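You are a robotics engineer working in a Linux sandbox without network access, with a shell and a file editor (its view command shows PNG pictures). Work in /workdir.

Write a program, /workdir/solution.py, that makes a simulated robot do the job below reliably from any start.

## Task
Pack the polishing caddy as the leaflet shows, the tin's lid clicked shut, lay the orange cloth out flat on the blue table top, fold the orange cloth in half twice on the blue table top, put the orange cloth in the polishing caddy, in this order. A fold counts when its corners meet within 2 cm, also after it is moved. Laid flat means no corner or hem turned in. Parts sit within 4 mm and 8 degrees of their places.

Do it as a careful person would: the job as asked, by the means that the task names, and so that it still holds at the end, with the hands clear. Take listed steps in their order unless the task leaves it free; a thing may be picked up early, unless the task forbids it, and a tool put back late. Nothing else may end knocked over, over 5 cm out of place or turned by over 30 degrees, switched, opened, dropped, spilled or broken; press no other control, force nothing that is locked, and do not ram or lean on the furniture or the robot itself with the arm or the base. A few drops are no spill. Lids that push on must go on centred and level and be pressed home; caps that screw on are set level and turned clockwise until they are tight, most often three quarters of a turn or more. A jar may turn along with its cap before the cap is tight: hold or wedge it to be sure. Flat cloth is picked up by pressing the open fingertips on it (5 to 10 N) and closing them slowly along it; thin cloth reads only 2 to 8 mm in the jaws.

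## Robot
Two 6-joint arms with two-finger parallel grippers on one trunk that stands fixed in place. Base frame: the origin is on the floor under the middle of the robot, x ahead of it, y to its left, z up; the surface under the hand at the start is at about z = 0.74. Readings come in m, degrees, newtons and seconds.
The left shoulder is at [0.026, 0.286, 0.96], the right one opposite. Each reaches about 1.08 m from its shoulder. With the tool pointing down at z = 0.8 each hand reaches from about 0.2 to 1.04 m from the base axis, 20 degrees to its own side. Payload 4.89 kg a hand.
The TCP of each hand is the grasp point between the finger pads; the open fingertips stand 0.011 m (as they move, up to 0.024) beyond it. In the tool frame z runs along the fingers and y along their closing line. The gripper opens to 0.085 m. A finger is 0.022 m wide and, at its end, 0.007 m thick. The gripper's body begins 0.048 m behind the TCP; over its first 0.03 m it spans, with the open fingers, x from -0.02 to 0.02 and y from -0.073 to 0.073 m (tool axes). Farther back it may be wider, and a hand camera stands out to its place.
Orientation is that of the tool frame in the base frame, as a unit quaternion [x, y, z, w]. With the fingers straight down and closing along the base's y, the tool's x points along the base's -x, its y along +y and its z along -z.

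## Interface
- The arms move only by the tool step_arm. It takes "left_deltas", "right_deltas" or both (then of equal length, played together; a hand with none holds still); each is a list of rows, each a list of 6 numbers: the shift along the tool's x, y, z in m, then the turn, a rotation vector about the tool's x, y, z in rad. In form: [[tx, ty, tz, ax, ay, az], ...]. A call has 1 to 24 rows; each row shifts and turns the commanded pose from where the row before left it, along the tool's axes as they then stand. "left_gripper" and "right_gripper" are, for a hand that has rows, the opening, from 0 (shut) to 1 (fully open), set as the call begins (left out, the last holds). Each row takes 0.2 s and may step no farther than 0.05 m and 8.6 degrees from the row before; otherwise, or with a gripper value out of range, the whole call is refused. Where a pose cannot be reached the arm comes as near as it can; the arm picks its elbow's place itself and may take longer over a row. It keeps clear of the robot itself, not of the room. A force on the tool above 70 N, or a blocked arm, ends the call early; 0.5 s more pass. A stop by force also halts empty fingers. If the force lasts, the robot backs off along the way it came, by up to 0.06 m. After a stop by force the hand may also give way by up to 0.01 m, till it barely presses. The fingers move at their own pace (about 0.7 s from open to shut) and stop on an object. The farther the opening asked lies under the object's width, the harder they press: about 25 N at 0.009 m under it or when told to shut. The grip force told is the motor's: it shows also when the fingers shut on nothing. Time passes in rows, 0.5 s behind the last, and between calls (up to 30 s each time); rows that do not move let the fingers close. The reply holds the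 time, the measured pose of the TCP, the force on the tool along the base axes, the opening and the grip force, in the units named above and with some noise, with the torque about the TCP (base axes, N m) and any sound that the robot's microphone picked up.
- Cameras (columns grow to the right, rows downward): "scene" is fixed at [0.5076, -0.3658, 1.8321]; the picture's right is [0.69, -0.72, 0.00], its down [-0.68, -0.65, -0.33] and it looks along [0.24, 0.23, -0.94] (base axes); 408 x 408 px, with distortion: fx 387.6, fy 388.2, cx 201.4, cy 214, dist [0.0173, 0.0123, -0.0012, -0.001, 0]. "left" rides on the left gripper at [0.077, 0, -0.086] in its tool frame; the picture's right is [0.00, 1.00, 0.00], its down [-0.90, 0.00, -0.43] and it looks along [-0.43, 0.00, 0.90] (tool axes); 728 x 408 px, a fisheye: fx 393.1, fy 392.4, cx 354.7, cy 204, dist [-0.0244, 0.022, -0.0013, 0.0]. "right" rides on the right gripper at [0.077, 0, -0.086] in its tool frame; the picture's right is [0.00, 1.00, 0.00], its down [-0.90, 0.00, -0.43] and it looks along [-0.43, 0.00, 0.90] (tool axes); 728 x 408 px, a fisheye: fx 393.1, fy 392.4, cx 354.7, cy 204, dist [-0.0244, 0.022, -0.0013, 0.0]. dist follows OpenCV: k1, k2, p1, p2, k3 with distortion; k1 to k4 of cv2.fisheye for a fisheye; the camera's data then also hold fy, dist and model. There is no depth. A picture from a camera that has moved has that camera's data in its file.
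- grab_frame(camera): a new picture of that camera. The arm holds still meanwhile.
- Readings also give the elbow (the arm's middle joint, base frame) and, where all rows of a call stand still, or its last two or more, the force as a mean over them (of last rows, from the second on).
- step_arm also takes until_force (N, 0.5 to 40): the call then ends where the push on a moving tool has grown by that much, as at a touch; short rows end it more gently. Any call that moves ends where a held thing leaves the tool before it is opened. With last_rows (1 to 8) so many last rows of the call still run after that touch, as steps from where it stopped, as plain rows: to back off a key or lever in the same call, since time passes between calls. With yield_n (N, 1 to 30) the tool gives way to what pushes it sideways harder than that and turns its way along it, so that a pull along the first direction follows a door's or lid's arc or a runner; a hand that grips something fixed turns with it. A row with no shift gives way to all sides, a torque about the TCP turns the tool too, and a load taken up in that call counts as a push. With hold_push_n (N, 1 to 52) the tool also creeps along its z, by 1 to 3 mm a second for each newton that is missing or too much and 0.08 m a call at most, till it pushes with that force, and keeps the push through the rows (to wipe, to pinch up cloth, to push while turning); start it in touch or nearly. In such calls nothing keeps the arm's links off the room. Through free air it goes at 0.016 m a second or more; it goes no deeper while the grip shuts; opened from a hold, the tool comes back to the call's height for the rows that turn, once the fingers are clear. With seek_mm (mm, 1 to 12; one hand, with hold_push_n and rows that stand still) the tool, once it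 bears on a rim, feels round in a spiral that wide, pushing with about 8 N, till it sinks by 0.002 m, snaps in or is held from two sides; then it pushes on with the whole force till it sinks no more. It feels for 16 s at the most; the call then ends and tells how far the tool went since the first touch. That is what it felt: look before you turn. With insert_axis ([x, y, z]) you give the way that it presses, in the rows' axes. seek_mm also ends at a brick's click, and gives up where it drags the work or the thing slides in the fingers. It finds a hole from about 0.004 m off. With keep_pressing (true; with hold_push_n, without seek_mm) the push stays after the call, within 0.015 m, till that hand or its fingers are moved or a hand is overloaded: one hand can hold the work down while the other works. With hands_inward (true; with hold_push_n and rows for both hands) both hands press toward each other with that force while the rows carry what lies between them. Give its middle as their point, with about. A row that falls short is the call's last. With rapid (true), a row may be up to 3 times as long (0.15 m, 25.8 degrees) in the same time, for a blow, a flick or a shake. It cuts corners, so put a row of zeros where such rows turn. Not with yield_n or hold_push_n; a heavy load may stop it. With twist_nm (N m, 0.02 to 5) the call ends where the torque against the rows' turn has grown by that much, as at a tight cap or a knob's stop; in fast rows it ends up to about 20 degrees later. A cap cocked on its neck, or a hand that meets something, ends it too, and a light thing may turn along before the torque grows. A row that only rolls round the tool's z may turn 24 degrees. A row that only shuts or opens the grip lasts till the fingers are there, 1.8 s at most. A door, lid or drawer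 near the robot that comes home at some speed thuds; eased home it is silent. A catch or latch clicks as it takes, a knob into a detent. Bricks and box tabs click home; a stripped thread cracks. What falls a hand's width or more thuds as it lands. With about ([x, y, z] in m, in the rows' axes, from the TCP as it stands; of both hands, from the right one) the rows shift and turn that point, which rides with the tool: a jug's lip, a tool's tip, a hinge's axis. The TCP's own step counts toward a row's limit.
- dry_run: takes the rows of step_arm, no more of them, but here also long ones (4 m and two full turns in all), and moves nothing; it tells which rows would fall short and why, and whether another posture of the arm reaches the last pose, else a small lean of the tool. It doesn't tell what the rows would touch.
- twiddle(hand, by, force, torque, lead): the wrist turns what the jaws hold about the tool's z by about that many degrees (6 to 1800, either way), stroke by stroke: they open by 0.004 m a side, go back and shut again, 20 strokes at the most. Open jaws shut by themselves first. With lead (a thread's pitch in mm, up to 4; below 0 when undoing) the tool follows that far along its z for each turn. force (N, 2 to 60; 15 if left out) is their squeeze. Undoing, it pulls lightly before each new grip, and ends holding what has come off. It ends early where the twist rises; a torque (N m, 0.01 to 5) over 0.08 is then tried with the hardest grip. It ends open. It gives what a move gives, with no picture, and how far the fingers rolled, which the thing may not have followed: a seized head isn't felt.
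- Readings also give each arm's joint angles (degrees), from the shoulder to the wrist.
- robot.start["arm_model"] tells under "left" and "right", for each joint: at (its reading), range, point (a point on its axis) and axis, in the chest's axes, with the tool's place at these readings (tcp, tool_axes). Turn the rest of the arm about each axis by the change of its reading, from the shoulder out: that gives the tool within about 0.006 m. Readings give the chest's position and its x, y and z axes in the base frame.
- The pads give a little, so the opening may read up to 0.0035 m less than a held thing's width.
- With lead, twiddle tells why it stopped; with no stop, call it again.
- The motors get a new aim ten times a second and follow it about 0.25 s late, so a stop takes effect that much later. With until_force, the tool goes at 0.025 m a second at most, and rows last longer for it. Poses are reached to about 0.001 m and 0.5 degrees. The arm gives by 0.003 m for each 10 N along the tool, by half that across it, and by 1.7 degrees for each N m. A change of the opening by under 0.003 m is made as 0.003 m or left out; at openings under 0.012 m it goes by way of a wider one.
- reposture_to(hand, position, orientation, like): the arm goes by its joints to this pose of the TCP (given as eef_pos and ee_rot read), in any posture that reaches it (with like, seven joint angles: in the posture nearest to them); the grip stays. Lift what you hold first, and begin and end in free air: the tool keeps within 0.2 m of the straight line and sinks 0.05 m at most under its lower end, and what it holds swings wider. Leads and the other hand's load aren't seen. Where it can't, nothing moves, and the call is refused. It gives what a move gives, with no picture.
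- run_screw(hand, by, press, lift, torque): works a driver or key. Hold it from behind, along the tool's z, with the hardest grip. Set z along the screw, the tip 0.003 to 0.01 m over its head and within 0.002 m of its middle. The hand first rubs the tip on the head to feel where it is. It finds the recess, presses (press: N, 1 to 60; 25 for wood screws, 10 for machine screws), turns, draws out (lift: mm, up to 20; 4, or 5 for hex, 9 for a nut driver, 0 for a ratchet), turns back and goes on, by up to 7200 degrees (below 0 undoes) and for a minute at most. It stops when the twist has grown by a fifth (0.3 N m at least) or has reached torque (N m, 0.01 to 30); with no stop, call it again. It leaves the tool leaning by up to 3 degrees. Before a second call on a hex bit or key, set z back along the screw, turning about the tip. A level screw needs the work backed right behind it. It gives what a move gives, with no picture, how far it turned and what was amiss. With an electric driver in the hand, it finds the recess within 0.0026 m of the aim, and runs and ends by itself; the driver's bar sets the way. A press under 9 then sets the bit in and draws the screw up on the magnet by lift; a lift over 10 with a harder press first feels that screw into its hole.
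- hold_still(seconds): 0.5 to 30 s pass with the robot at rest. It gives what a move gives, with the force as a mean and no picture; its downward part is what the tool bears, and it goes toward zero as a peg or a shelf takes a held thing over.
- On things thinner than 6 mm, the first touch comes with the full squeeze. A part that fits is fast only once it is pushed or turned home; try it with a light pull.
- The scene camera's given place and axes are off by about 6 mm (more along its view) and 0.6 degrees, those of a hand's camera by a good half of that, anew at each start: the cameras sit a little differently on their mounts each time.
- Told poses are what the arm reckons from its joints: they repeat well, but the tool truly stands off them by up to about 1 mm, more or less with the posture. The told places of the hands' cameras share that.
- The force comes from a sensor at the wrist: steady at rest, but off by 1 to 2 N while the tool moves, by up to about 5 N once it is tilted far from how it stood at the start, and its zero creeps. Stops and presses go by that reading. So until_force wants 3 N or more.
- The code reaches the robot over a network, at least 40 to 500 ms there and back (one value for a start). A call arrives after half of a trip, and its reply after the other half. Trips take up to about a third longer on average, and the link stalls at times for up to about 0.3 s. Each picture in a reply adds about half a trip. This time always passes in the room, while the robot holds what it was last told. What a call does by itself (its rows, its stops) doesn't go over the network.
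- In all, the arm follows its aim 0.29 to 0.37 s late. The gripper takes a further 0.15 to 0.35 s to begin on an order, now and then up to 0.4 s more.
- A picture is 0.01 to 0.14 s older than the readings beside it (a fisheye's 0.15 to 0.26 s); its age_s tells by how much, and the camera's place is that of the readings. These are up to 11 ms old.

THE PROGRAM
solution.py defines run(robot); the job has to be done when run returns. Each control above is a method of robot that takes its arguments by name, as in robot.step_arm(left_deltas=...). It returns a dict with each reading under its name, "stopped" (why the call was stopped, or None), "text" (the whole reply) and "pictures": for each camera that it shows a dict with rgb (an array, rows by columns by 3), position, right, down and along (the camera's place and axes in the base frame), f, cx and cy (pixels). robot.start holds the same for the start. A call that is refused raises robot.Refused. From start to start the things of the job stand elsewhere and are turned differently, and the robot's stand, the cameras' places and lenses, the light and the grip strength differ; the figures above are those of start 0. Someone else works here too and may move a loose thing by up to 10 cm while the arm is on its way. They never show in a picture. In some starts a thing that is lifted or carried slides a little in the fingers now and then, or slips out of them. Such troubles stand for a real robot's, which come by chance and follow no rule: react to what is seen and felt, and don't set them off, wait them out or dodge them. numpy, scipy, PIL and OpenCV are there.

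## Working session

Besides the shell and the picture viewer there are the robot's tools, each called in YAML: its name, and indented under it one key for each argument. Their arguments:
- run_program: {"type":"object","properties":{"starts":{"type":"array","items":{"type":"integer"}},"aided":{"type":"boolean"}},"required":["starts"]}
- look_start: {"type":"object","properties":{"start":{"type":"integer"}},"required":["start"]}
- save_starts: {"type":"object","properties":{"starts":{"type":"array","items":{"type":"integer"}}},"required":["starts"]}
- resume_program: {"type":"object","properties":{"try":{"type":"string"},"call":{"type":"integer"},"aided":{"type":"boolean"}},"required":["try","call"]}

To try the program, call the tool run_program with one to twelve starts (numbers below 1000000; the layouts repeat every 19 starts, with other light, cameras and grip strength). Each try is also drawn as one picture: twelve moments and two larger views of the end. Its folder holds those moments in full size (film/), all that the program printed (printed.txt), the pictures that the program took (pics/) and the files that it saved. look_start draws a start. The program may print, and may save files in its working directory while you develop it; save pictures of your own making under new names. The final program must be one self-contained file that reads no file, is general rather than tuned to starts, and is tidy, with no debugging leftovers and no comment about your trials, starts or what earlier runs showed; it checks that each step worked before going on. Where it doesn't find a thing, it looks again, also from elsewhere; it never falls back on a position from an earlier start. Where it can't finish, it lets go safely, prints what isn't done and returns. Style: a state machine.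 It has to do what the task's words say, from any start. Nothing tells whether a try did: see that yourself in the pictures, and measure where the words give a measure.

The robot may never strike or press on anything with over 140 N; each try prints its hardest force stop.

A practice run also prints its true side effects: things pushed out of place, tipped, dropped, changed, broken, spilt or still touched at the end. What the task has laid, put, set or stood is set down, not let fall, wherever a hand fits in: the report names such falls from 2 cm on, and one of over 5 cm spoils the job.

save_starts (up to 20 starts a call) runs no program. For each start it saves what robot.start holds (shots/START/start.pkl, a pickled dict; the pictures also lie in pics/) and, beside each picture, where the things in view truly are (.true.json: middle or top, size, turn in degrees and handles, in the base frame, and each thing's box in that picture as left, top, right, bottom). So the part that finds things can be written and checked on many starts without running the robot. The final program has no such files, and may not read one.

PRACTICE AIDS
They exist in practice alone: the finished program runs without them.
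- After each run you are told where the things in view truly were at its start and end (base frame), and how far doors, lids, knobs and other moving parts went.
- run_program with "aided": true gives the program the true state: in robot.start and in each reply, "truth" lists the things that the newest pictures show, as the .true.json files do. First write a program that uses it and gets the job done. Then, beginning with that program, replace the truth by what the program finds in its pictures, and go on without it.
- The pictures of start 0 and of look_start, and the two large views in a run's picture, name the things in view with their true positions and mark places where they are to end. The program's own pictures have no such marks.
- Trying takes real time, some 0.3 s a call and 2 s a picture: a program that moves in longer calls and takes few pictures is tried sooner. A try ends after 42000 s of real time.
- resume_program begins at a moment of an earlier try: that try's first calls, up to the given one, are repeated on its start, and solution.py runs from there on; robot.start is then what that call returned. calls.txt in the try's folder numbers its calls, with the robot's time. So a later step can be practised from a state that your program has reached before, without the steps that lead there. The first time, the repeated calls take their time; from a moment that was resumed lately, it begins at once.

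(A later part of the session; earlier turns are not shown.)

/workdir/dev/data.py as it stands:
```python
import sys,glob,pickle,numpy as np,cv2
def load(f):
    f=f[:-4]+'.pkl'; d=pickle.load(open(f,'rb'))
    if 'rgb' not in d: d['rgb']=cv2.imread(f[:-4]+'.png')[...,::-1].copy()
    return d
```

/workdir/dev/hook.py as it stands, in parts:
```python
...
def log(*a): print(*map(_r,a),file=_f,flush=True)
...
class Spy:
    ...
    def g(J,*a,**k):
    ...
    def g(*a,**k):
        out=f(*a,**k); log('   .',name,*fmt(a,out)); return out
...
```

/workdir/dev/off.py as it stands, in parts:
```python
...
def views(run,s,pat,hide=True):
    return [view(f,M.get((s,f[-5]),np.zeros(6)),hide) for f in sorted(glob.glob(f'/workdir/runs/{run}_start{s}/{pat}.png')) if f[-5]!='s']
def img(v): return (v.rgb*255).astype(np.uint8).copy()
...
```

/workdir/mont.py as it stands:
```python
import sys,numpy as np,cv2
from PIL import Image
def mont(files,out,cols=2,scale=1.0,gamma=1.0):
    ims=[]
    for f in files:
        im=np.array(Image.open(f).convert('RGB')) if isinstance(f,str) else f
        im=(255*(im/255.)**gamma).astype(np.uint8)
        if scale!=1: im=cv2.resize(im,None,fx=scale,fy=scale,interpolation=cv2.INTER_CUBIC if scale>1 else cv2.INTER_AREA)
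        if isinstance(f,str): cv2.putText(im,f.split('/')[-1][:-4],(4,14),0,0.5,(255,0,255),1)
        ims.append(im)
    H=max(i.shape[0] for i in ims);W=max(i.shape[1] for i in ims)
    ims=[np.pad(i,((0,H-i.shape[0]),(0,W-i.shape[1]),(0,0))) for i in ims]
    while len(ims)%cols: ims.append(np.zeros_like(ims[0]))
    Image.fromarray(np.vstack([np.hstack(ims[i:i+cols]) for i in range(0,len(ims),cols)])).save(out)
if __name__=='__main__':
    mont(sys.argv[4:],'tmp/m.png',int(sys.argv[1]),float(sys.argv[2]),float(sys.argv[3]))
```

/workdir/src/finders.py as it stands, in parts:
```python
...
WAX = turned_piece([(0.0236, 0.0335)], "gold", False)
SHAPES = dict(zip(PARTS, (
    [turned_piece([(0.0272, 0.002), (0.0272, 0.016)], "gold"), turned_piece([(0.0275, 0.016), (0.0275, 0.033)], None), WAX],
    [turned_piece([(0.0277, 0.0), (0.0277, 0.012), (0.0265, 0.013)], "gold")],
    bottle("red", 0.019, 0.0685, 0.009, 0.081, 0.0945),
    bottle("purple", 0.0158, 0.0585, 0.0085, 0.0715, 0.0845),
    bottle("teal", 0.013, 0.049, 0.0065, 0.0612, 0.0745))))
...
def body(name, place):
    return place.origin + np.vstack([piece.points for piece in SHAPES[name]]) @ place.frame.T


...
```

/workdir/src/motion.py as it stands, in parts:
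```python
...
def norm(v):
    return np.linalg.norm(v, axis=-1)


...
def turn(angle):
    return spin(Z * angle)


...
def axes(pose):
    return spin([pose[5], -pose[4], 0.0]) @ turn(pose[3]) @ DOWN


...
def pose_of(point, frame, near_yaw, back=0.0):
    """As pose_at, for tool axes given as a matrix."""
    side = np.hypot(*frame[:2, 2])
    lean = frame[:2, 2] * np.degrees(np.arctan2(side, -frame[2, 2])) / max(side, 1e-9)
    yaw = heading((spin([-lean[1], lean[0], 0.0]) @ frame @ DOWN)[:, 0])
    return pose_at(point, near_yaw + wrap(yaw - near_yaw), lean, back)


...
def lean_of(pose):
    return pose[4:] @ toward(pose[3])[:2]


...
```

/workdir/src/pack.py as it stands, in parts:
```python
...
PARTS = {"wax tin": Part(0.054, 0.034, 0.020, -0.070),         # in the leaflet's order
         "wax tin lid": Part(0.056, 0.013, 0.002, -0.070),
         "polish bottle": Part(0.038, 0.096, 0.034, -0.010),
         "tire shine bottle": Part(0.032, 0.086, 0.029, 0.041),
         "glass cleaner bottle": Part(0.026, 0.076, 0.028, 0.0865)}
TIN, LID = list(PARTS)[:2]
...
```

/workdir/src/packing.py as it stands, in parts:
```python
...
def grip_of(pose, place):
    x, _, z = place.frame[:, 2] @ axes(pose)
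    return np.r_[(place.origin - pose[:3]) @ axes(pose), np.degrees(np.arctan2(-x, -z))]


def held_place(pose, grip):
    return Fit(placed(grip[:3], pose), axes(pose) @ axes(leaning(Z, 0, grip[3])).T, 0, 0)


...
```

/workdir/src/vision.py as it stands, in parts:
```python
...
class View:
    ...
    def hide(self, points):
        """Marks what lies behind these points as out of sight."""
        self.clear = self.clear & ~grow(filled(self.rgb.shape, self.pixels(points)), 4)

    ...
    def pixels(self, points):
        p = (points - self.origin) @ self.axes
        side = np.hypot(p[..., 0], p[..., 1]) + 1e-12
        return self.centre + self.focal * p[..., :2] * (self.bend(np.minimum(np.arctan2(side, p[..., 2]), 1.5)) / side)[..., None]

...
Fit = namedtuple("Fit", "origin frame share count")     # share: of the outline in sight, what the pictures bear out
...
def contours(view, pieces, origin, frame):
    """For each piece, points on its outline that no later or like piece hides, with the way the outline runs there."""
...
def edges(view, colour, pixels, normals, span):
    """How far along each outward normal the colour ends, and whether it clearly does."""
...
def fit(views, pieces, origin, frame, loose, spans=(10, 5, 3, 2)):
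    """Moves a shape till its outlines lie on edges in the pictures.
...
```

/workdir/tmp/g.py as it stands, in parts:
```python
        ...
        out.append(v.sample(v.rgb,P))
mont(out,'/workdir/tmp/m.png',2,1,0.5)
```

```bash
cd /workdir && cat > tmp/g2.py <<'E'
exec(open('/workdir/dev/off.py').read())
exec(open('/workdir/src/scene.py').read()); exec(open('/workdir/src/packing.py').read())
import re
out=[]
for s in range(19,31):
    name=None; n=0
    for l in open(f'/workdir/runs/022_start{s}/log.txt'):
        if ' pic ' not in l: continue
        p=l.split()[-1]
        if not re.search('fetch|insert|set_down',p): continue
        d=pickle.load(open(f'/workdir/runs/022_start{s}/{p}.pkl','rb')); h={'l':'left','r':'right'}[p[-1]]; r=d['reading']; w=r[h+'_width']
        pose=pose_of(r[h+'_eef_pos'],Rotation.from_quat(r[h+'_ee_rot']).as_matrix(),0)
        for nm,P in PARTS.items():
            if nm in d['all'] and abs(w-P.width)<0.003 and norm((c:=(np.array(d['all'][nm]['centre'])-pose[:3])@axes(pose))[:2])<0.02 and abs(c[2])<0.04 and not(nm==TIN and w>0.0548):
                out.append((s,p,nm,c,d['all'][nm]['tilt'],lean_of(pose)))
pickle.dump(out,open('/workdir/tmp/held.pkl','wb'))
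print(len(out),Counter(o[2] for o in out))
cnt=Counter()
for s,p,nm,c,tilt,lean in out:
    if tilt>1 : continue
    cnt[s,nm]+=1
    if cnt[s,nm]>3: continue
    v=views('022',s,p)[0]; H=PARTS[nm].height
    o=np.array(v.all[nm]['centre'])-Z*H/2; g=grip_of(v.pose,Fit(o,np.eye(3),0,0)); pl=held_place(v.pose,g)
    f=fit([v],SHAPES[nm],pl.origin,pl.frame,[0.002,0.001,0.003,0,2,0],(14,8,4,2)); e=grip_of(v.pose,f)-g
    print(s,p[:9],nm[:12].ljust(12),'lean%4.0f'%lean,'true',np.round(g[:3]*1000,1),'err',np.round(e*[1000,1000,1000,1],1),'%.2f'%f.share,f.count)
E
python3 tmp/g2.py | sort -k3,4 -s | awk '{print}' | cut -c1-120 | grep -E 'tire|lid|Counter|wax tin  ' | head -100
```

```text
359 Counter({'wax tin lid': 242, 'tire shine bottle': 43, 'wax tin': 28, 'glass cleaner bottle': 26, 'polish bottle': 20
20 p24_fetch tire shine b lean   0 true [ 1.1 -0.2 53.1] err [-6.6 -0.4 17.8  9.5] 0.66 55
20 p25_set_d tire shine b lean   0 true [ 1.1  0.3 53.2] err [-5.7 -0.5 14.5  7.9] 0.61 46
20 p27_fetch tire shine b lean  -0 true [ 1.1  0.3 52.6] err [-3.1  0.4  6.7  3.5] 0.76 39
21 p24_fetch tire shine b lean  10 true [ 8.8  0.4 52.8] err [-1.3 -0.8  1.6 -1. ] 0.75 38
21 p25_inser tire shine b lean  10 true [ 8.8 -0.3 52.6] err [-1.  -0.3  0.6  0.6] 0.71 35
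22 p40_fetch tire shine b lean   0 true [ 2.1 -0.4 53.1] err [0.3 0.4 0.4 0.2] 0.94 44
22 p41_inser tire shine b lean   0 true [ 2.4 -0.5 52.7] err [0.2 0.6 0.7 0.4] 1.00 47
24 p28_fetch tire shine b lean  20 true [18.2 -0.4 53.7] err [-2.7  0.4  6.  -1.5] 0.52 34
24 p29_inser tire shine b lean  20 true [17.7  0.3 53.4] err [ 0.2 -0.3  0.3  0.8] 0.83 50
25 p52_fetch tire shine b lean  20 true [18.9 -1.  53.4] err [-1.   1.1  1.5  1.7] 0.69 45
25 p53_inser tire shine b lean  20 true [18.7  0.2 53.1] err [-0.4  0.4  1.9  2.3] 0.76 50
26 p28_fetch tire shine b lean   1 true [ 2.  -0.1 52.9] err [-2.8  0.6  8.8  4.1] 0.76 44
26 p29_inser tire shine b lean   1 true [ 2.2 -0.  53.2] err [-1.5  0.4  3.4  1.6] 0.91 42
27 p30_fetch tire shine b lean   0 true [ 0.1  1.3 53.5] err [-0.6 -0.4  1.7  1.1] 0.96 45
27 p31_inser tire shine b lean   0 true [-0.6  1.4 53.1] err [-5.7 -0.8 17.7  9.3] 0.69 44
29 p24_fetch tire shine b lean  -0 true [ 1.1  0.3 52.5] err [-6.1  0.1 15.8  8.2] 0.79 52
29 p25_set_d tire shine b lean  -0 true [ 1.   0.4 53.1] err [-3.7  0.   8.7  4.7] 0.85 45
29 p27_fetch tire shine b lean  -0 true [-1.2  0.6 51.8] err [0.7 0.2 0.8 0.9] 0.92 36
30 p45_fetch tire shine b lean  -0 true [ 0.9 -0.2 54.2] err [-0.9  0.7  2.9  1.6] 0.90 45
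30 p46_set_d tire shine b lean  -0 true [ 1.3  0.  55.2] err [-1.2  0.9  4.3  2. ] 0.78 45
30 p48_fetch tire shine b lean  10 true [ 8.8  0.2 52. ] err [-2.6  0.3  9.4  7.8] 0.84 47
19 p15_fetch wax tin lid  lean  30 true [ 6.6 -0.1 25.1] err [0.  1.  0.8 0.4] 1.00 65
20 p11_fetch wax tin      lean  -0 true [ 0.6  0.4 40. ] err [-0.4  0.2 -0.9 -0.5] 0.99 87
20 p15_fetch wax tin lid  lean  10 true [ 2.4  0.6 22.6] err [-1.2  0.1  0.7  0.4] 1.00 64
20 p16_inser wax tin lid  lean  10 true [ 2.2 -0.1 22.3] err [ 0.1  0.7  0.8 -0.1] 0.71 44
21 p11_fetch wax tin      lean  -0 true [-0.2  0.3 39.9] err [-0.4 -0.6 -0.4 -0.5] 0.98 86
21 p12_inser wax tin      lean   0 true [-0.1  0.4 39.4] err [-0.4 -0.5 -0.  -0.5] 0.99 87
21 p15_fetch wax tin lid  lean   0 true [-1.4 -0.1 20.7] err [ 0.1 -0.5  0.8  0.3] 1.00 60
21 p16_inser wax tin lid  lean  -0 true [-0.9  0.4 21.2] err [-0.6 -0.7 -0.  -0.1] 0.72 43
22 p11_fetch wax tin      lean  -0 true [-1.  -0.2 40.1] err [ 0.5  0.1 -0.8 -0.2] 1.00 90
22 p23_fetch wax tin      lean   0 true [-0.3  0.1 40. ] err [ 0.9 -0.2 -1.  -0.2] 1.00 88
22 p24_inser wax tin      lean  -0 true [ 0.6  0.1 40.2] err [ 0.3  0.  -0.5  0.4] 0.91 81
22 p27_fetch wax tin lid  lean  -0 true [-1.  -0.3 20.9] err [0.5 0.7 0.4 0.5] 1.00 56
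22 p28_set_d wax tin lid  lean   0 true [-1.2 -0.5 27.8] err [0.8 0.3 0.6 0.8] 1.00 64
22 p30_fetch wax tin lid  lean  -0 true [-0.1 -0.7 21.5] err [0.5 0.5 0.6 0.8] 1.00 61
23 p11_fetch wax tin      lean  -0 true [-2.4 -0.5 40. ] err [ 1.4  1.9 -0.4 -0.3] 0.98 86
23 p12_inser wax tin      lean  -0 true [-1.4 -0.  40. ] err [ 0.8  1.4 -1.  -0. ] 0.98 86
23 p15_fetch wax tin lid  lean  -0 true [-1.5  0.2 19.7] err [-0.4  0.8  0.4  0.5] 1.00 62
24 p11_fetch wax tin      lean  -0 true [-0.  -0.1 40.8] err [-0.1  0.4 -0.8 -0.4] 0.97 83
24 p12_set_d wax tin      lean   0 true [-1.  -0.3 40.8] err [ 0.9  0.4 -1.5 -0.5] 1.00 86
24 p14_fetch wax tin      lean  -0 true [-0.6 -0.1 40.5] err [-0.3  0.4 -0.8 -0.3] 0.99 89
24 p18_fetch wax tin lid  lean   0 true [ 1.4  0.1 23.7] err [-0.8 -0.2  0.8  0.4] 0.98 62
24 p19_inser wax tin lid  lean  -0 true [ 1.1  0.5 24. ] err [-0.2 -0.1  0.  -0.1] 0.66 41
25 p23_fetch wax tin      lean   0 true [-1.   0.5 40.3] err [ 0.6 -0.7 -1.4 -0.5] 1.00 92
25 p35_fetch wax tin      lean  -0 true [-0.8 -0.1 41. ] err [ 0.5  0.  -0.1 -0.1] 0.98 89
25 p36_set_d wax tin      lean   0 true [-0.6 -0.4 40.6] err [ 0.5  0.6 -0.9 -0.5] 0.97 88
25 p43_fetch wax tin lid  lean  20 true [ 5.  -0.5 26.1] err [-0.2  0.7  0.9  0.6] 1.00 66
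25 p44_inser wax tin lid  lean  20 true [ 5.6  0.1 25.8] err [-1.1  0.2  0.9 -0.3] 0.76 50
26 p11_fetch wax tin      lean  30 true [15.9 -0.3 40.4] err [-1.2  0.7  0.9 -0. ] 0.91 92
26 p12_inser wax tin      lean  30 true [16.  -0.5 40.8] err [-1.3  1.   0.4 -0.6] 0.86 87
26 p15_fetch wax tin lid  lean  20 true [ 2.7 -0.4 24.9] err [-0.1  0.3  0.9  0.6] 1.00 63
26 p16_set_d wax tin lid  lean  20 true [ 3.1 -0.  25.5] err [-0.7  0.1  0.4  0.3] 1.00 63
26 p18_fetch wax tin lid  lean   0 true [ 1.1  0.1 22.2] err [-0.1  0.4  0.8  0.8] 1.00 59
27 p11_fetch wax tin      lean  -0 true [ 0.5  0.9 40.5] err [ 0.2  0.2 -0.5 -0.2] 0.96 85
27 p12_inser wax tin      lean  -0 true [-1.1  0.6 40.6] err [ 1.3  0.2 -1.6 -0.4] 0.89 78
27 p15_fetch wax tin lid  lean  30 true [ 5.   2.  25.4] err [ 0.5 -1.   0.9  0.2] 1.00 65
27 p16_inser wax tin lid  lean  30 true [ 4.   0.3 26.9] err [ 3.1  1.  -7.4 -3.4] 0.60 36
27 p21_fetch wax tin lid  lean  -0 true [ 1.   1.1 21.8] err [-0.1  0.   0.4  0.8] 1.00 60
28 p11_fetch wax tin      lean   0 true [ 0.6  0.  41.1] err [ 0.3  0.6 -0.9 -0.5] 1.00 87
28 p12_inser wax tin      lean   0 true [ 0.9  0.1 41.1] err [ 0.3  0.4  0.4 -0. ] 0.96 85
28 p15_fetch wax tin lid  lean  20 true [ 5.2 -0.8 25.1] err [0.3 1.3 0.7 0.5] 1.00 65
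28 p16_inser wax tin lid  lean  20 true [ 6.1  0.4 25.3] err [-0.3  0.5  0.8 -0. ] 0.74 49
29 p11_fetch wax tin      lean  -0 true [-0.9 -0.3 40.4] err [ 0.9  0.8 -1.3 -0.4] 0.99 86
29 p12_inser wax tin      lean  -0 true [-0.9 -0.3 40.8] err [ 0.9  1.4 -1.7 -0.2] 0.98 84
29 p15_fetch wax tin lid  lean  -0 true [-2.1 -0.3 21.1] err [1.  1.  0.  0.4] 1.00 58
29 p16_inser wax tin lid  lean  -0 true [-1.7  0.4 21.3] err [ 1.   0.5  0.  -0.8] 0.67 39
30 p11_fetch wax tin      lean  -0 true [-1.5 -0.1 40.4] err [ 0.5  0.7 -1.  -0.6] 0.94 84
30 p12_set_d wax tin      lean   0 true [-1.4  0.1 40.4] err [ 0.4  0.6 -1.  -0.8] 0.98 86
30 p14_fetch wax tin      lean  -0 true [-0.   0.2 40.2] err [-0.   0.  -0.6 -0.4] 0.97 84
30 p30_fetch wax tin lid  lean   0 true [ 1.4  0.1 21.9] err [-0.8  1.   0.4  0.2] 1.00 60
30 p31_set_d wax tin lid  lean  -0 true [ 0.8  0.4 22.3] err [0.2 0.9 0.  0.7] 1.00 60
30 p33_fetch wax tin lid  lean  -0 true [-1.4 -0.4 21.2] err [0.3 0.9 0.9 0.3] 1.00 58
```

```bash
cd /workdir && cat > tmp/g3.py <<'E'
exec(open('/workdir/dev/off.py').read())
exec(open('/workdir/src/scene.py').read()); exec(open('/workdir/src/packing.py').read())
out=pickle.load(open('/workdir/tmp/held.pkl','rb')); ims=[]
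for s,pp,nm in [(20,'p24_f','tire'),(27,'p31_i','tire'),(22,'p41_i','tire'),(20,'','polish'),(27,'','polish'),(27,'','glass')]:
    s,p,nm,c,tilt,lean=[o for o in out if o[0]==s and o[1].startswith(pp) and o[2].startswith(nm)][0]
    v=views('022',s,p)[0]; H=PARTS[nm].height; o=np.array(v.all[nm]['centre'])-Z*H/2
    im=cv2.resize(img(v),None,fx=2,fy=2,interpolation=cv2.INTER_CUBIC)
    for col,pts,ways in contours(v,SHAPES[nm],o,np.eye(3)):
        px=v.pixels(o+pts); al=v.pixels(o+pts+1e-4*ways)-px; n=al[:,::-1]*[1,-1]/norm(al)[:,None]
        off,clear,ins=edges(v,col,px,n,8)
        for q,a,b,nn,oo in zip(px,clear,ins,n,off):
            cv2.circle(im,tuple(np.round(q*2+.5).astype(int).tolist()),1,(0,255,0) if b else (255,255,0),-1)
            if a: cv2.circle(im,tuple(np.round((q+nn*oo)*2+.5).astype(int).tolist()),1,(255,255,255),-1)
    ims.append(im[280:,480:960])
mont(ims,'/workdir/tmp/m.png',3,1,0.8)
E
python3 tmp/g3.py; python3 tmp/g2.py | cut -c1-120 | grep -E 'polish|glass' | awk 'NR>1' | cut -c1-18,30-120 | head -50
```

```text
20 p20_fetch polisn  -0 true [ 2.6 -0.1 57.3] err [-1.4  0.5  0.4  0.6] 0.90 52
20 p21_inser polisn  -0 true [ 1.6  0.5 57.5] err [-0.7  0.5  0.8  0.9] 0.90 53
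20 p31_fetch glassn   0 true [ 1.4 -0.2 54. ] err [-0.8  0.2 -0.7  0.1] 0.81 34
20 p32_set_d glassn   0 true [ 1.1  0.5 55.9] err [-4.  -1.   7.7  3.1] 0.81 39
20 p34_fetch glassn  -0 true [ 1.   0.5 53.1] err [-0.6  0.  -0.9 -0.1] 0.80 32
21 p20_fetch polisn  20 true [18.9 -0.5 55.3] err [-3.5 -0.   4.3 -8.5] 0.63 49
21 p21_inser polisn  20 true [18.5 -0.1 55.3] err [-1.7 -0.3  1.9 -4.2] 0.77 55
21 p28_fetch glassn  -0 true [-0.6  0.7 52.8] err [-0.2 -0.3 -0.3  0.2] 1.00 34
21 p31_fetch glassn  -0 true [-1.3  0.5 51. ] err [-0.1 -1.  -0.7  0.1] 1.00 29
21 p32_inser glassn  -0 true [-1.4 -0.5 51.1] err [ 0.2  0.1 -0.4  0.7] 1.00 29
22 p36_fetch polisn   0 true [ 2.  -0.2 57.3] err [0.4 0.2 0.  0.4] 0.90 57
22 p37_inser polisn   0 true [ 2.2 -0.4 57. ] err [0.7 0.4 0.  0.5] 0.97 60
22 p44_fetch glassn  10 true [11.2 -0.3 52.7] err [ 1.   0.2 -1.2 -0.1] 0.89 47
22 p45_inser glassn  10 true [11.4 -0.5 52.9] err [ 0.7  0.6 -2.4 -0.3] 0.79 41
22 p46_inser glassn  10 true [10.9  0.1 52.4] err [ 1.3  0.2 -1.8 -0.3] 0.48 25
24 p24_fetch polisn  -0 true [ 1.1 -0.2 57.9] err [-2.   0.5  3.8  2.3] 0.83 53
24 p25_inser polisn  -0 true [ 1.5 -0.1 58.5] err [-1.8  0.5  2.2  1.9] 0.89 55
24 p35_fetch glassn  10 true [ 7.4 -0.7 53.7] err [ 0.3  0.8 -1.1 -0.1] 0.94 46
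24 p36_inser glassn  10 true [ 7.1  0.4 54.1] err [ 0.5 -0.1 -1.6  0.5] 0.88 45
24 p37_inser glassn  10 true [ 7.8 -0.2 53.9] err [-0.2  0.5 -1.5 -0.1] 0.87 39
25 p48_fetch polisn  -0 true [ 1.4 -0.6 58.7] err [-1.8  0.8  2.1  1.2] 0.85 51
25 p49_inser polisn  -0 true [ 1.5 -0.7 58.8] err [-0.9  0.8  1.9  1.7] 0.76 48
25 p56_fetch glassn  -0 true [ 1.7  0.1 52.9] err [ 0.1  0.2 -0.3  0.2] 0.91 39
25 p57_inser glassn  -0 true [ 1.8 -0.7 53.1] err [ 0.   0.8 -0.5  0.6] 0.91 41
26 p24_fetch polisn   0 true [ 2.   0.2 57.1] err [-1.9  0.1  3.6  2. ] 0.91 52
26 p25_inser polisn   0 true [ 1.4 -0.  57.2] err [-1.1  0.4  4.5  2.3] 0.92 55
26 p32_fetch glassn  -0 true [-1.2 -0.2 53.3] err [-0.3 -0.2 -0.7  0.1] 0.70 26
26 p33_set_d glassn   0 true [-1.2 -0.2 52.9] err [-1.   0.2  0.8  0.2] 0.73 27
26 p35_fetch glassn   1 true [ 2.8 -0.3 50.4] err [ 0.3  0.5 -1.   0.2] 0.77 30
27 p26_fetch polisn  20 true [18.9  1.7 57.1] err [-0.9 -1.   1.7 -2.3] 0.82 58
27 p27_inser polisn  20 true [19.1  1.4 57. ] err [-0.7 -0.4  0.7 -3.5] 0.81 59
27 p34_fetch glassn  -0 true [ 0.4  1.7 52.9] err [-0.  -1.  -1.1 -0.1] 0.90 36
27 p35_inser glassn  -0 true [-0.4  0.8 53.4] err [ 0.8  0.2 -1.3  0.2] 0.88 35
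29 p20_fetch polisn  20 true [17.2 -0.3 55.6] err [-0.9  0.8  2.1 -3.7] 0.80 55
29 p21_inser polisn  20 true [17.8  0.  55.3] err [-0.9  0.1  1.9 -2.8] 0.81 54
29 p31_fetch glassn  20 true [15.8  0.  50.8] err [ 1.   1.  -1.9 -1.3] 0.75 42
29 p32_inser glassn  20 true [15.2 -0.1 50.7] err [ 2.   0.7 -2.3 -0.1] 0.85 47
30 p38_fetch polisn  -0 true [ 2.   0.2 56.9] err [-1.5  1.   1.4  1. ] 0.85 50
30 p39_set_d polisn  -0 true [ 1.4  0.  57.1] err [-2.3  0.9  4.9  3. ] 0.95 58
30 p41_fetch polisn  -0 true [ 1.  -0.2 56.2] err [-1.4  0.9  2.4  1.6] 0.91 50
30 p69_fetch glassn  -0 true [ 2.3  0.  52.8] err [ 0.6  0.5 -1.8 -0.2] 0.83 35
30 p70_inser glassn  -0 true [ 1.4 -0.2 56.2] err [ 1.1  0.5 -0.7  0.3] 0.89 41
```

View /workdir/tmp/m.png

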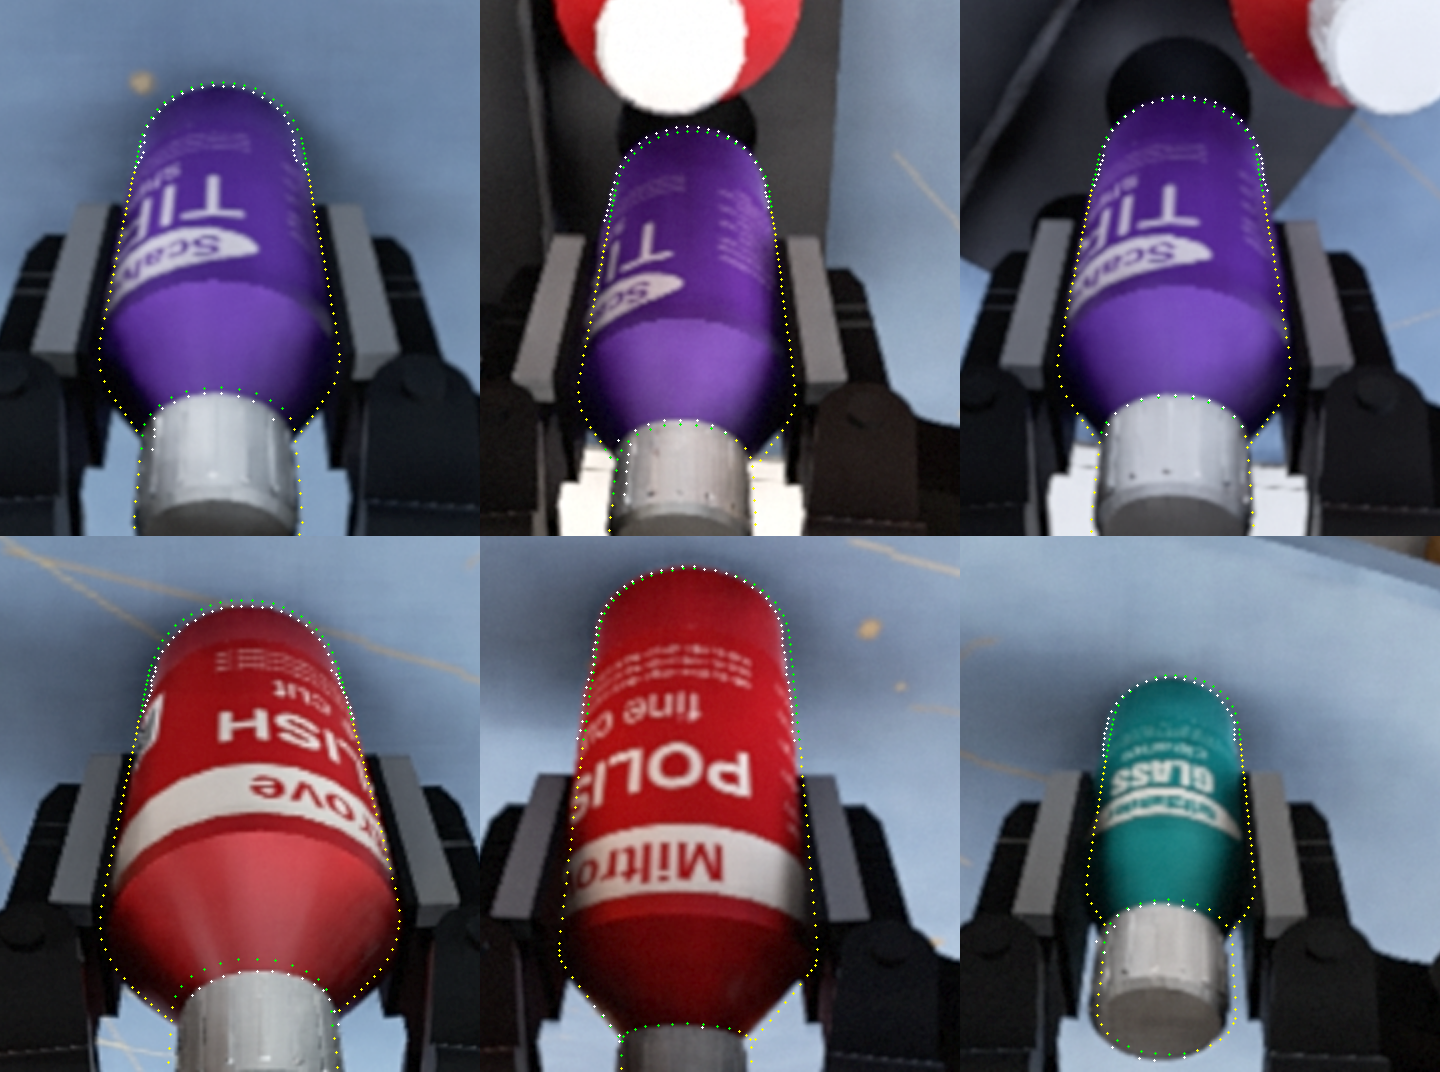

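```bash
cd /workdir && cat > tmp/g4.py <<'E'
exec(open('/workdir/dev/off.py').read())
exec(open('/workdir/src/scene.py').read()); exec(open('/workdir/src/packing.py').read())
out=pickle.load(open('/workdir/tmp/held.pkl','rb'))
def refit_held(v,nm,place,loose):
    pose=v.pose; level=turn(pose[3]); pivot=pose[:3]+axes(pose)[:,2]*0.008
    inner=Fit((place.origin-pivot)@level,level.T@place.frame,0,0)
    pieces=[p._replace(points=inner.origin+p.points@inner.frame.T) for p in SHAPES[nm]]
    f=fit([v],pieces,pivot,level,loose,(14,8,4,2))
    return Fit(f.origin+f.frame@inner.origin,f.frame@inner.frame,f.share,f.count)
cnt=Counter(); R={}; ref=None
for s,p,nm,c,tilt,lean in out:
    cnt[s,nm]+=1
    if cnt[s,nm]>6 or (tilt>1 and 'fetch' in p) or tilt>30: continue
    v=views('022',s,p)[0]; H=PARTS[nm].height
    o=np.array(v.all[nm]['centre'])-Z*H/2; g=grip_of(v.pose,Fit(o,np.eye(3),0,0))
    if 'fetch' in p:
        pl=held_place(v.pose,g); f=refit_held(v,nm,pl,[0.002,0.001,0,0,0,0]); G=grip_of(v.pose,f)
        f2=refit_held(v,nm,f,[0,0.001,0.003,0,2,0]); E=grip_of(v.pose,f2)-G; ref=(s,nm)
        R.setdefault(nm+' first',[]).append(np.r_[(f.origin-o)@turn(v.pose[3])*1000,E[3],f.share])
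    elif ref==(s,nm):
        f=refit_held(v,nm,held_place(v.pose,G+E),[0,0.001,0.003,0,2,0]); g2=grip_of(v.pose,f)-E; pl=held_place(v.pose,g2)
        t=np.degrees(np.arccos(pl.frame[2,2])); e=np.r_[(pl.origin+pl.frame[:,2]*H/2-v.all[nm]['centre'])@turn(v.pose[3])*1000,t-tilt,f.share]
        R.setdefault(nm+' later',[]).append(e)
        if abs(e[:3]).max()>1.8 or abs(e[3])>2 or f.share<.55: print(s,p,nm,'tilt',tilt,e)
for k,a in sorted(R.items()): a=np.array(a); print(k.ljust(28),len(a),'mean',a.mean(0),'sd',a.std(0),'max',abs(a).max(0)[:4])
W=[]
for s,p,nm,c,tilt,lean in out:
    if nm==LID and 'insert' in p and (s!=23 or int(p[1:p.index('_')])<70):
        v=views('022',s,p)[0]; H=PARTS[nm].height; o=np.array(v.all[LID]['centre'])-Z*H/2
        v.hide(body(LID,Fit(o,np.eye(3),0,0))); t=np.array(v.all[TIN]['centre'])-Z*0.017
        f=fit([v],[WAX],t,np.eye(3),[0.001,0.001,0,0,0,0],(5,3,2)); print(s,p,'lean%3.0f'%lean,(f.origin-t)@turn(v.pose[3])*1000,'%.2f'%f.share,f.count)
E
python3 tmp/g4.py
```

```text
20 p16_insert_r wax tin lid tilt 0 [ 1.16  0.73 -1.91  2.14  0.69]
21 p16_insert_r wax tin lid tilt 0 [ 0.35 -0.69 -0.01  2.42  0.68]
21 p29_set_down_l glass cleaner bottle tilt 3 [-0.92  0.88  9.15  1.52  0.52]
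22 p31_insert_r wax tin lid tilt 0 [ 0.14 -0.3  -0.55  2.43  0.73]
22 p32_insert_r wax tin lid tilt 3 [ 0.55  0.77 -1.93  0.42  0.7 ]
22 p46_insert_r glass cleaner bottle tilt 0 [-0.72  0.2  -0.46  0.66  0.42]
26 p20_insert_r wax tin lid tilt 13 [-0.8   0.58 -1.1  -6.46  0.61]
27 p16_insert_r wax tin lid tilt 0 [-1.71  0.02  2.7   6.74  0.55]
27 p17_insert_r wax tin lid tilt 18 [-5.05  0.78  2.05 -0.11  0.59]
27 p18_set_down_r wax tin lid tilt 18 [-2.8  -0.24  1.2   0.02  0.95]
27 p22_insert_r wax tin lid tilt 1 [-1.45  0.    0.31  0.58  0.48]
28 p17_insert_r wax tin lid tilt 4 [ 0.5   2.01 -0.9   1.95  0.56]
28 p18_insert_r wax tin lid tilt 4 [ 1.27  2.62 -1.33  0.71  0.48]
glass cleaner bottle first   12 mean [0.4  0.08 0.   0.41 0.81] sd [0.56 0.64 0.   0.18 0.11] max [1.29 1.11 0.   0.93]
glass cleaner bottle later   14 mean [0.11 0.36 0.79 0.38 0.79] sd [0.69 0.45 2.34 0.47 0.15] max [1.26 0.96 9.15 1.52]
polish bottle first          10 mean [ 0.82  0.37  0.   -0.3   0.82] sd [0.68 0.56 0.   0.96 0.07] max [1.58 1.07 0.   2.04]
polish bottle later          10 mean [ 0.73  0.35 -0.2   0.45  0.84] sd [0.54 0.45 0.43 0.22 0.08] max [1.63 1.36 0.89 0.99]
tire shine bottle first      12 mean [0.39 0.23 0.   0.13 0.8 ] sd [0.53 0.51 0.   0.43 0.13] max [1.04 1.08 0.   1.26]
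tire shine bottle later      17 mean [ 0.37  0.13 -0.16  0.51  0.87] sd [0.56 0.47 0.73 0.43 0.11] max [1.11 0.79 1.79 1.77]
wax tin first                16 mean [ 0.01  0.33  0.   -0.3   0.93] sd [0.55 0.59 0.   0.19 0.06] max [1.32 1.87 0.   0.64]
wax tin later                12 mean [-0.19  0.5   0.2   0.34  0.91] sd [0.63 0.61 0.63 0.2  0.05] max [1.45 1.66 1.47 0.77]
wax tin lid first            16 mean [-0.28  0.44  0.    1.39  0.93] sd [0.6  0.58 0.   0.4  0.09] max [1.47 1.22 0.   2.21]
wax tin lid later            22 mean [-0.37  0.44 -0.1   0.88  0.73] sd [1.42 0.73 1.09 2.17 0.16] max [5.05 2.62 2.7  6.74]
19 p16_insert_r lean 30 [0.28 0.29 0.  ] 0.95 63
20 p16_insert_r lean 10 [-0.36  0.55  0.  ] 0.78 29
21 p16_insert_r lean -0 [ 0.86 -0.56  0.  ] 0.93 25
22 p31_insert_r lean -0 [-0.06 -0.63  0.  ] 0.92 24
22 p32_insert_r lean -2 [-0.11  0.43  0.  ] 1.00 16
23 p62_insert_r lean  0 [-0.66  0.92  0.  ] 0.83 25
23 p63_insert_r lean -1 [0. 0. 0.] 0.00 0
23 p64_insert_r lean-10 [0. 0. 0.] 0.00 0
23 p65_insert_r lean-11 [0. 0. 0.] 0.00 0
23 p66_insert_r lean-11 [0. 0. 0.] 0.00 0
23 p67_insert_r lean-11 [0. 0. 0.] 0.00 0
23 p68_insert_r lean-11 [0. 0. 0.] 0.00 0
23 p69_insert_r lean-11 [0. 0. 0.] 0.00 0
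24 p19_insert_r lean -0 [ 0.33 -0.36  0.  ] 0.65 17
24 p20_insert_r lean -1 [0. 0. 0.] 0.00 0
25 p44_insert_r lean 20 [ 1.28 -0.73  0.  ] 0.78 35
26 p19_insert_r lean  1 [-0.55  0.54  0.  ] 1.00 31
26 p20_insert_r lean -0 [0.2 0.4 0. ] 1.00 20
27 p16_insert_r lean 30 [-0.16 -0.01  0.  ] 0.64 45
27 p17_insert_r lean 26 [-1.34 -0.2   0.  ] 0.78 28
27 p22_insert_r lean -0 [-1.79  0.14  0.  ] 0.71 24
28 p16_insert_r lean 20 [-0.05 -0.42  0.  ] 0.83 38
28 p17_insert_r lean 19 [ 0.32 -0.62  0.  ] 0.72 23
28 p18_insert_r lean 13 [-0.1  -0.85  0.  ] 0.71 20
29 p16_insert_r lean -0 [-0.53  0.82  0.  ] 0.81 26
30 p34_insert_r lean -1 [-0.07  1.01  0.  ] 1.00 26
```

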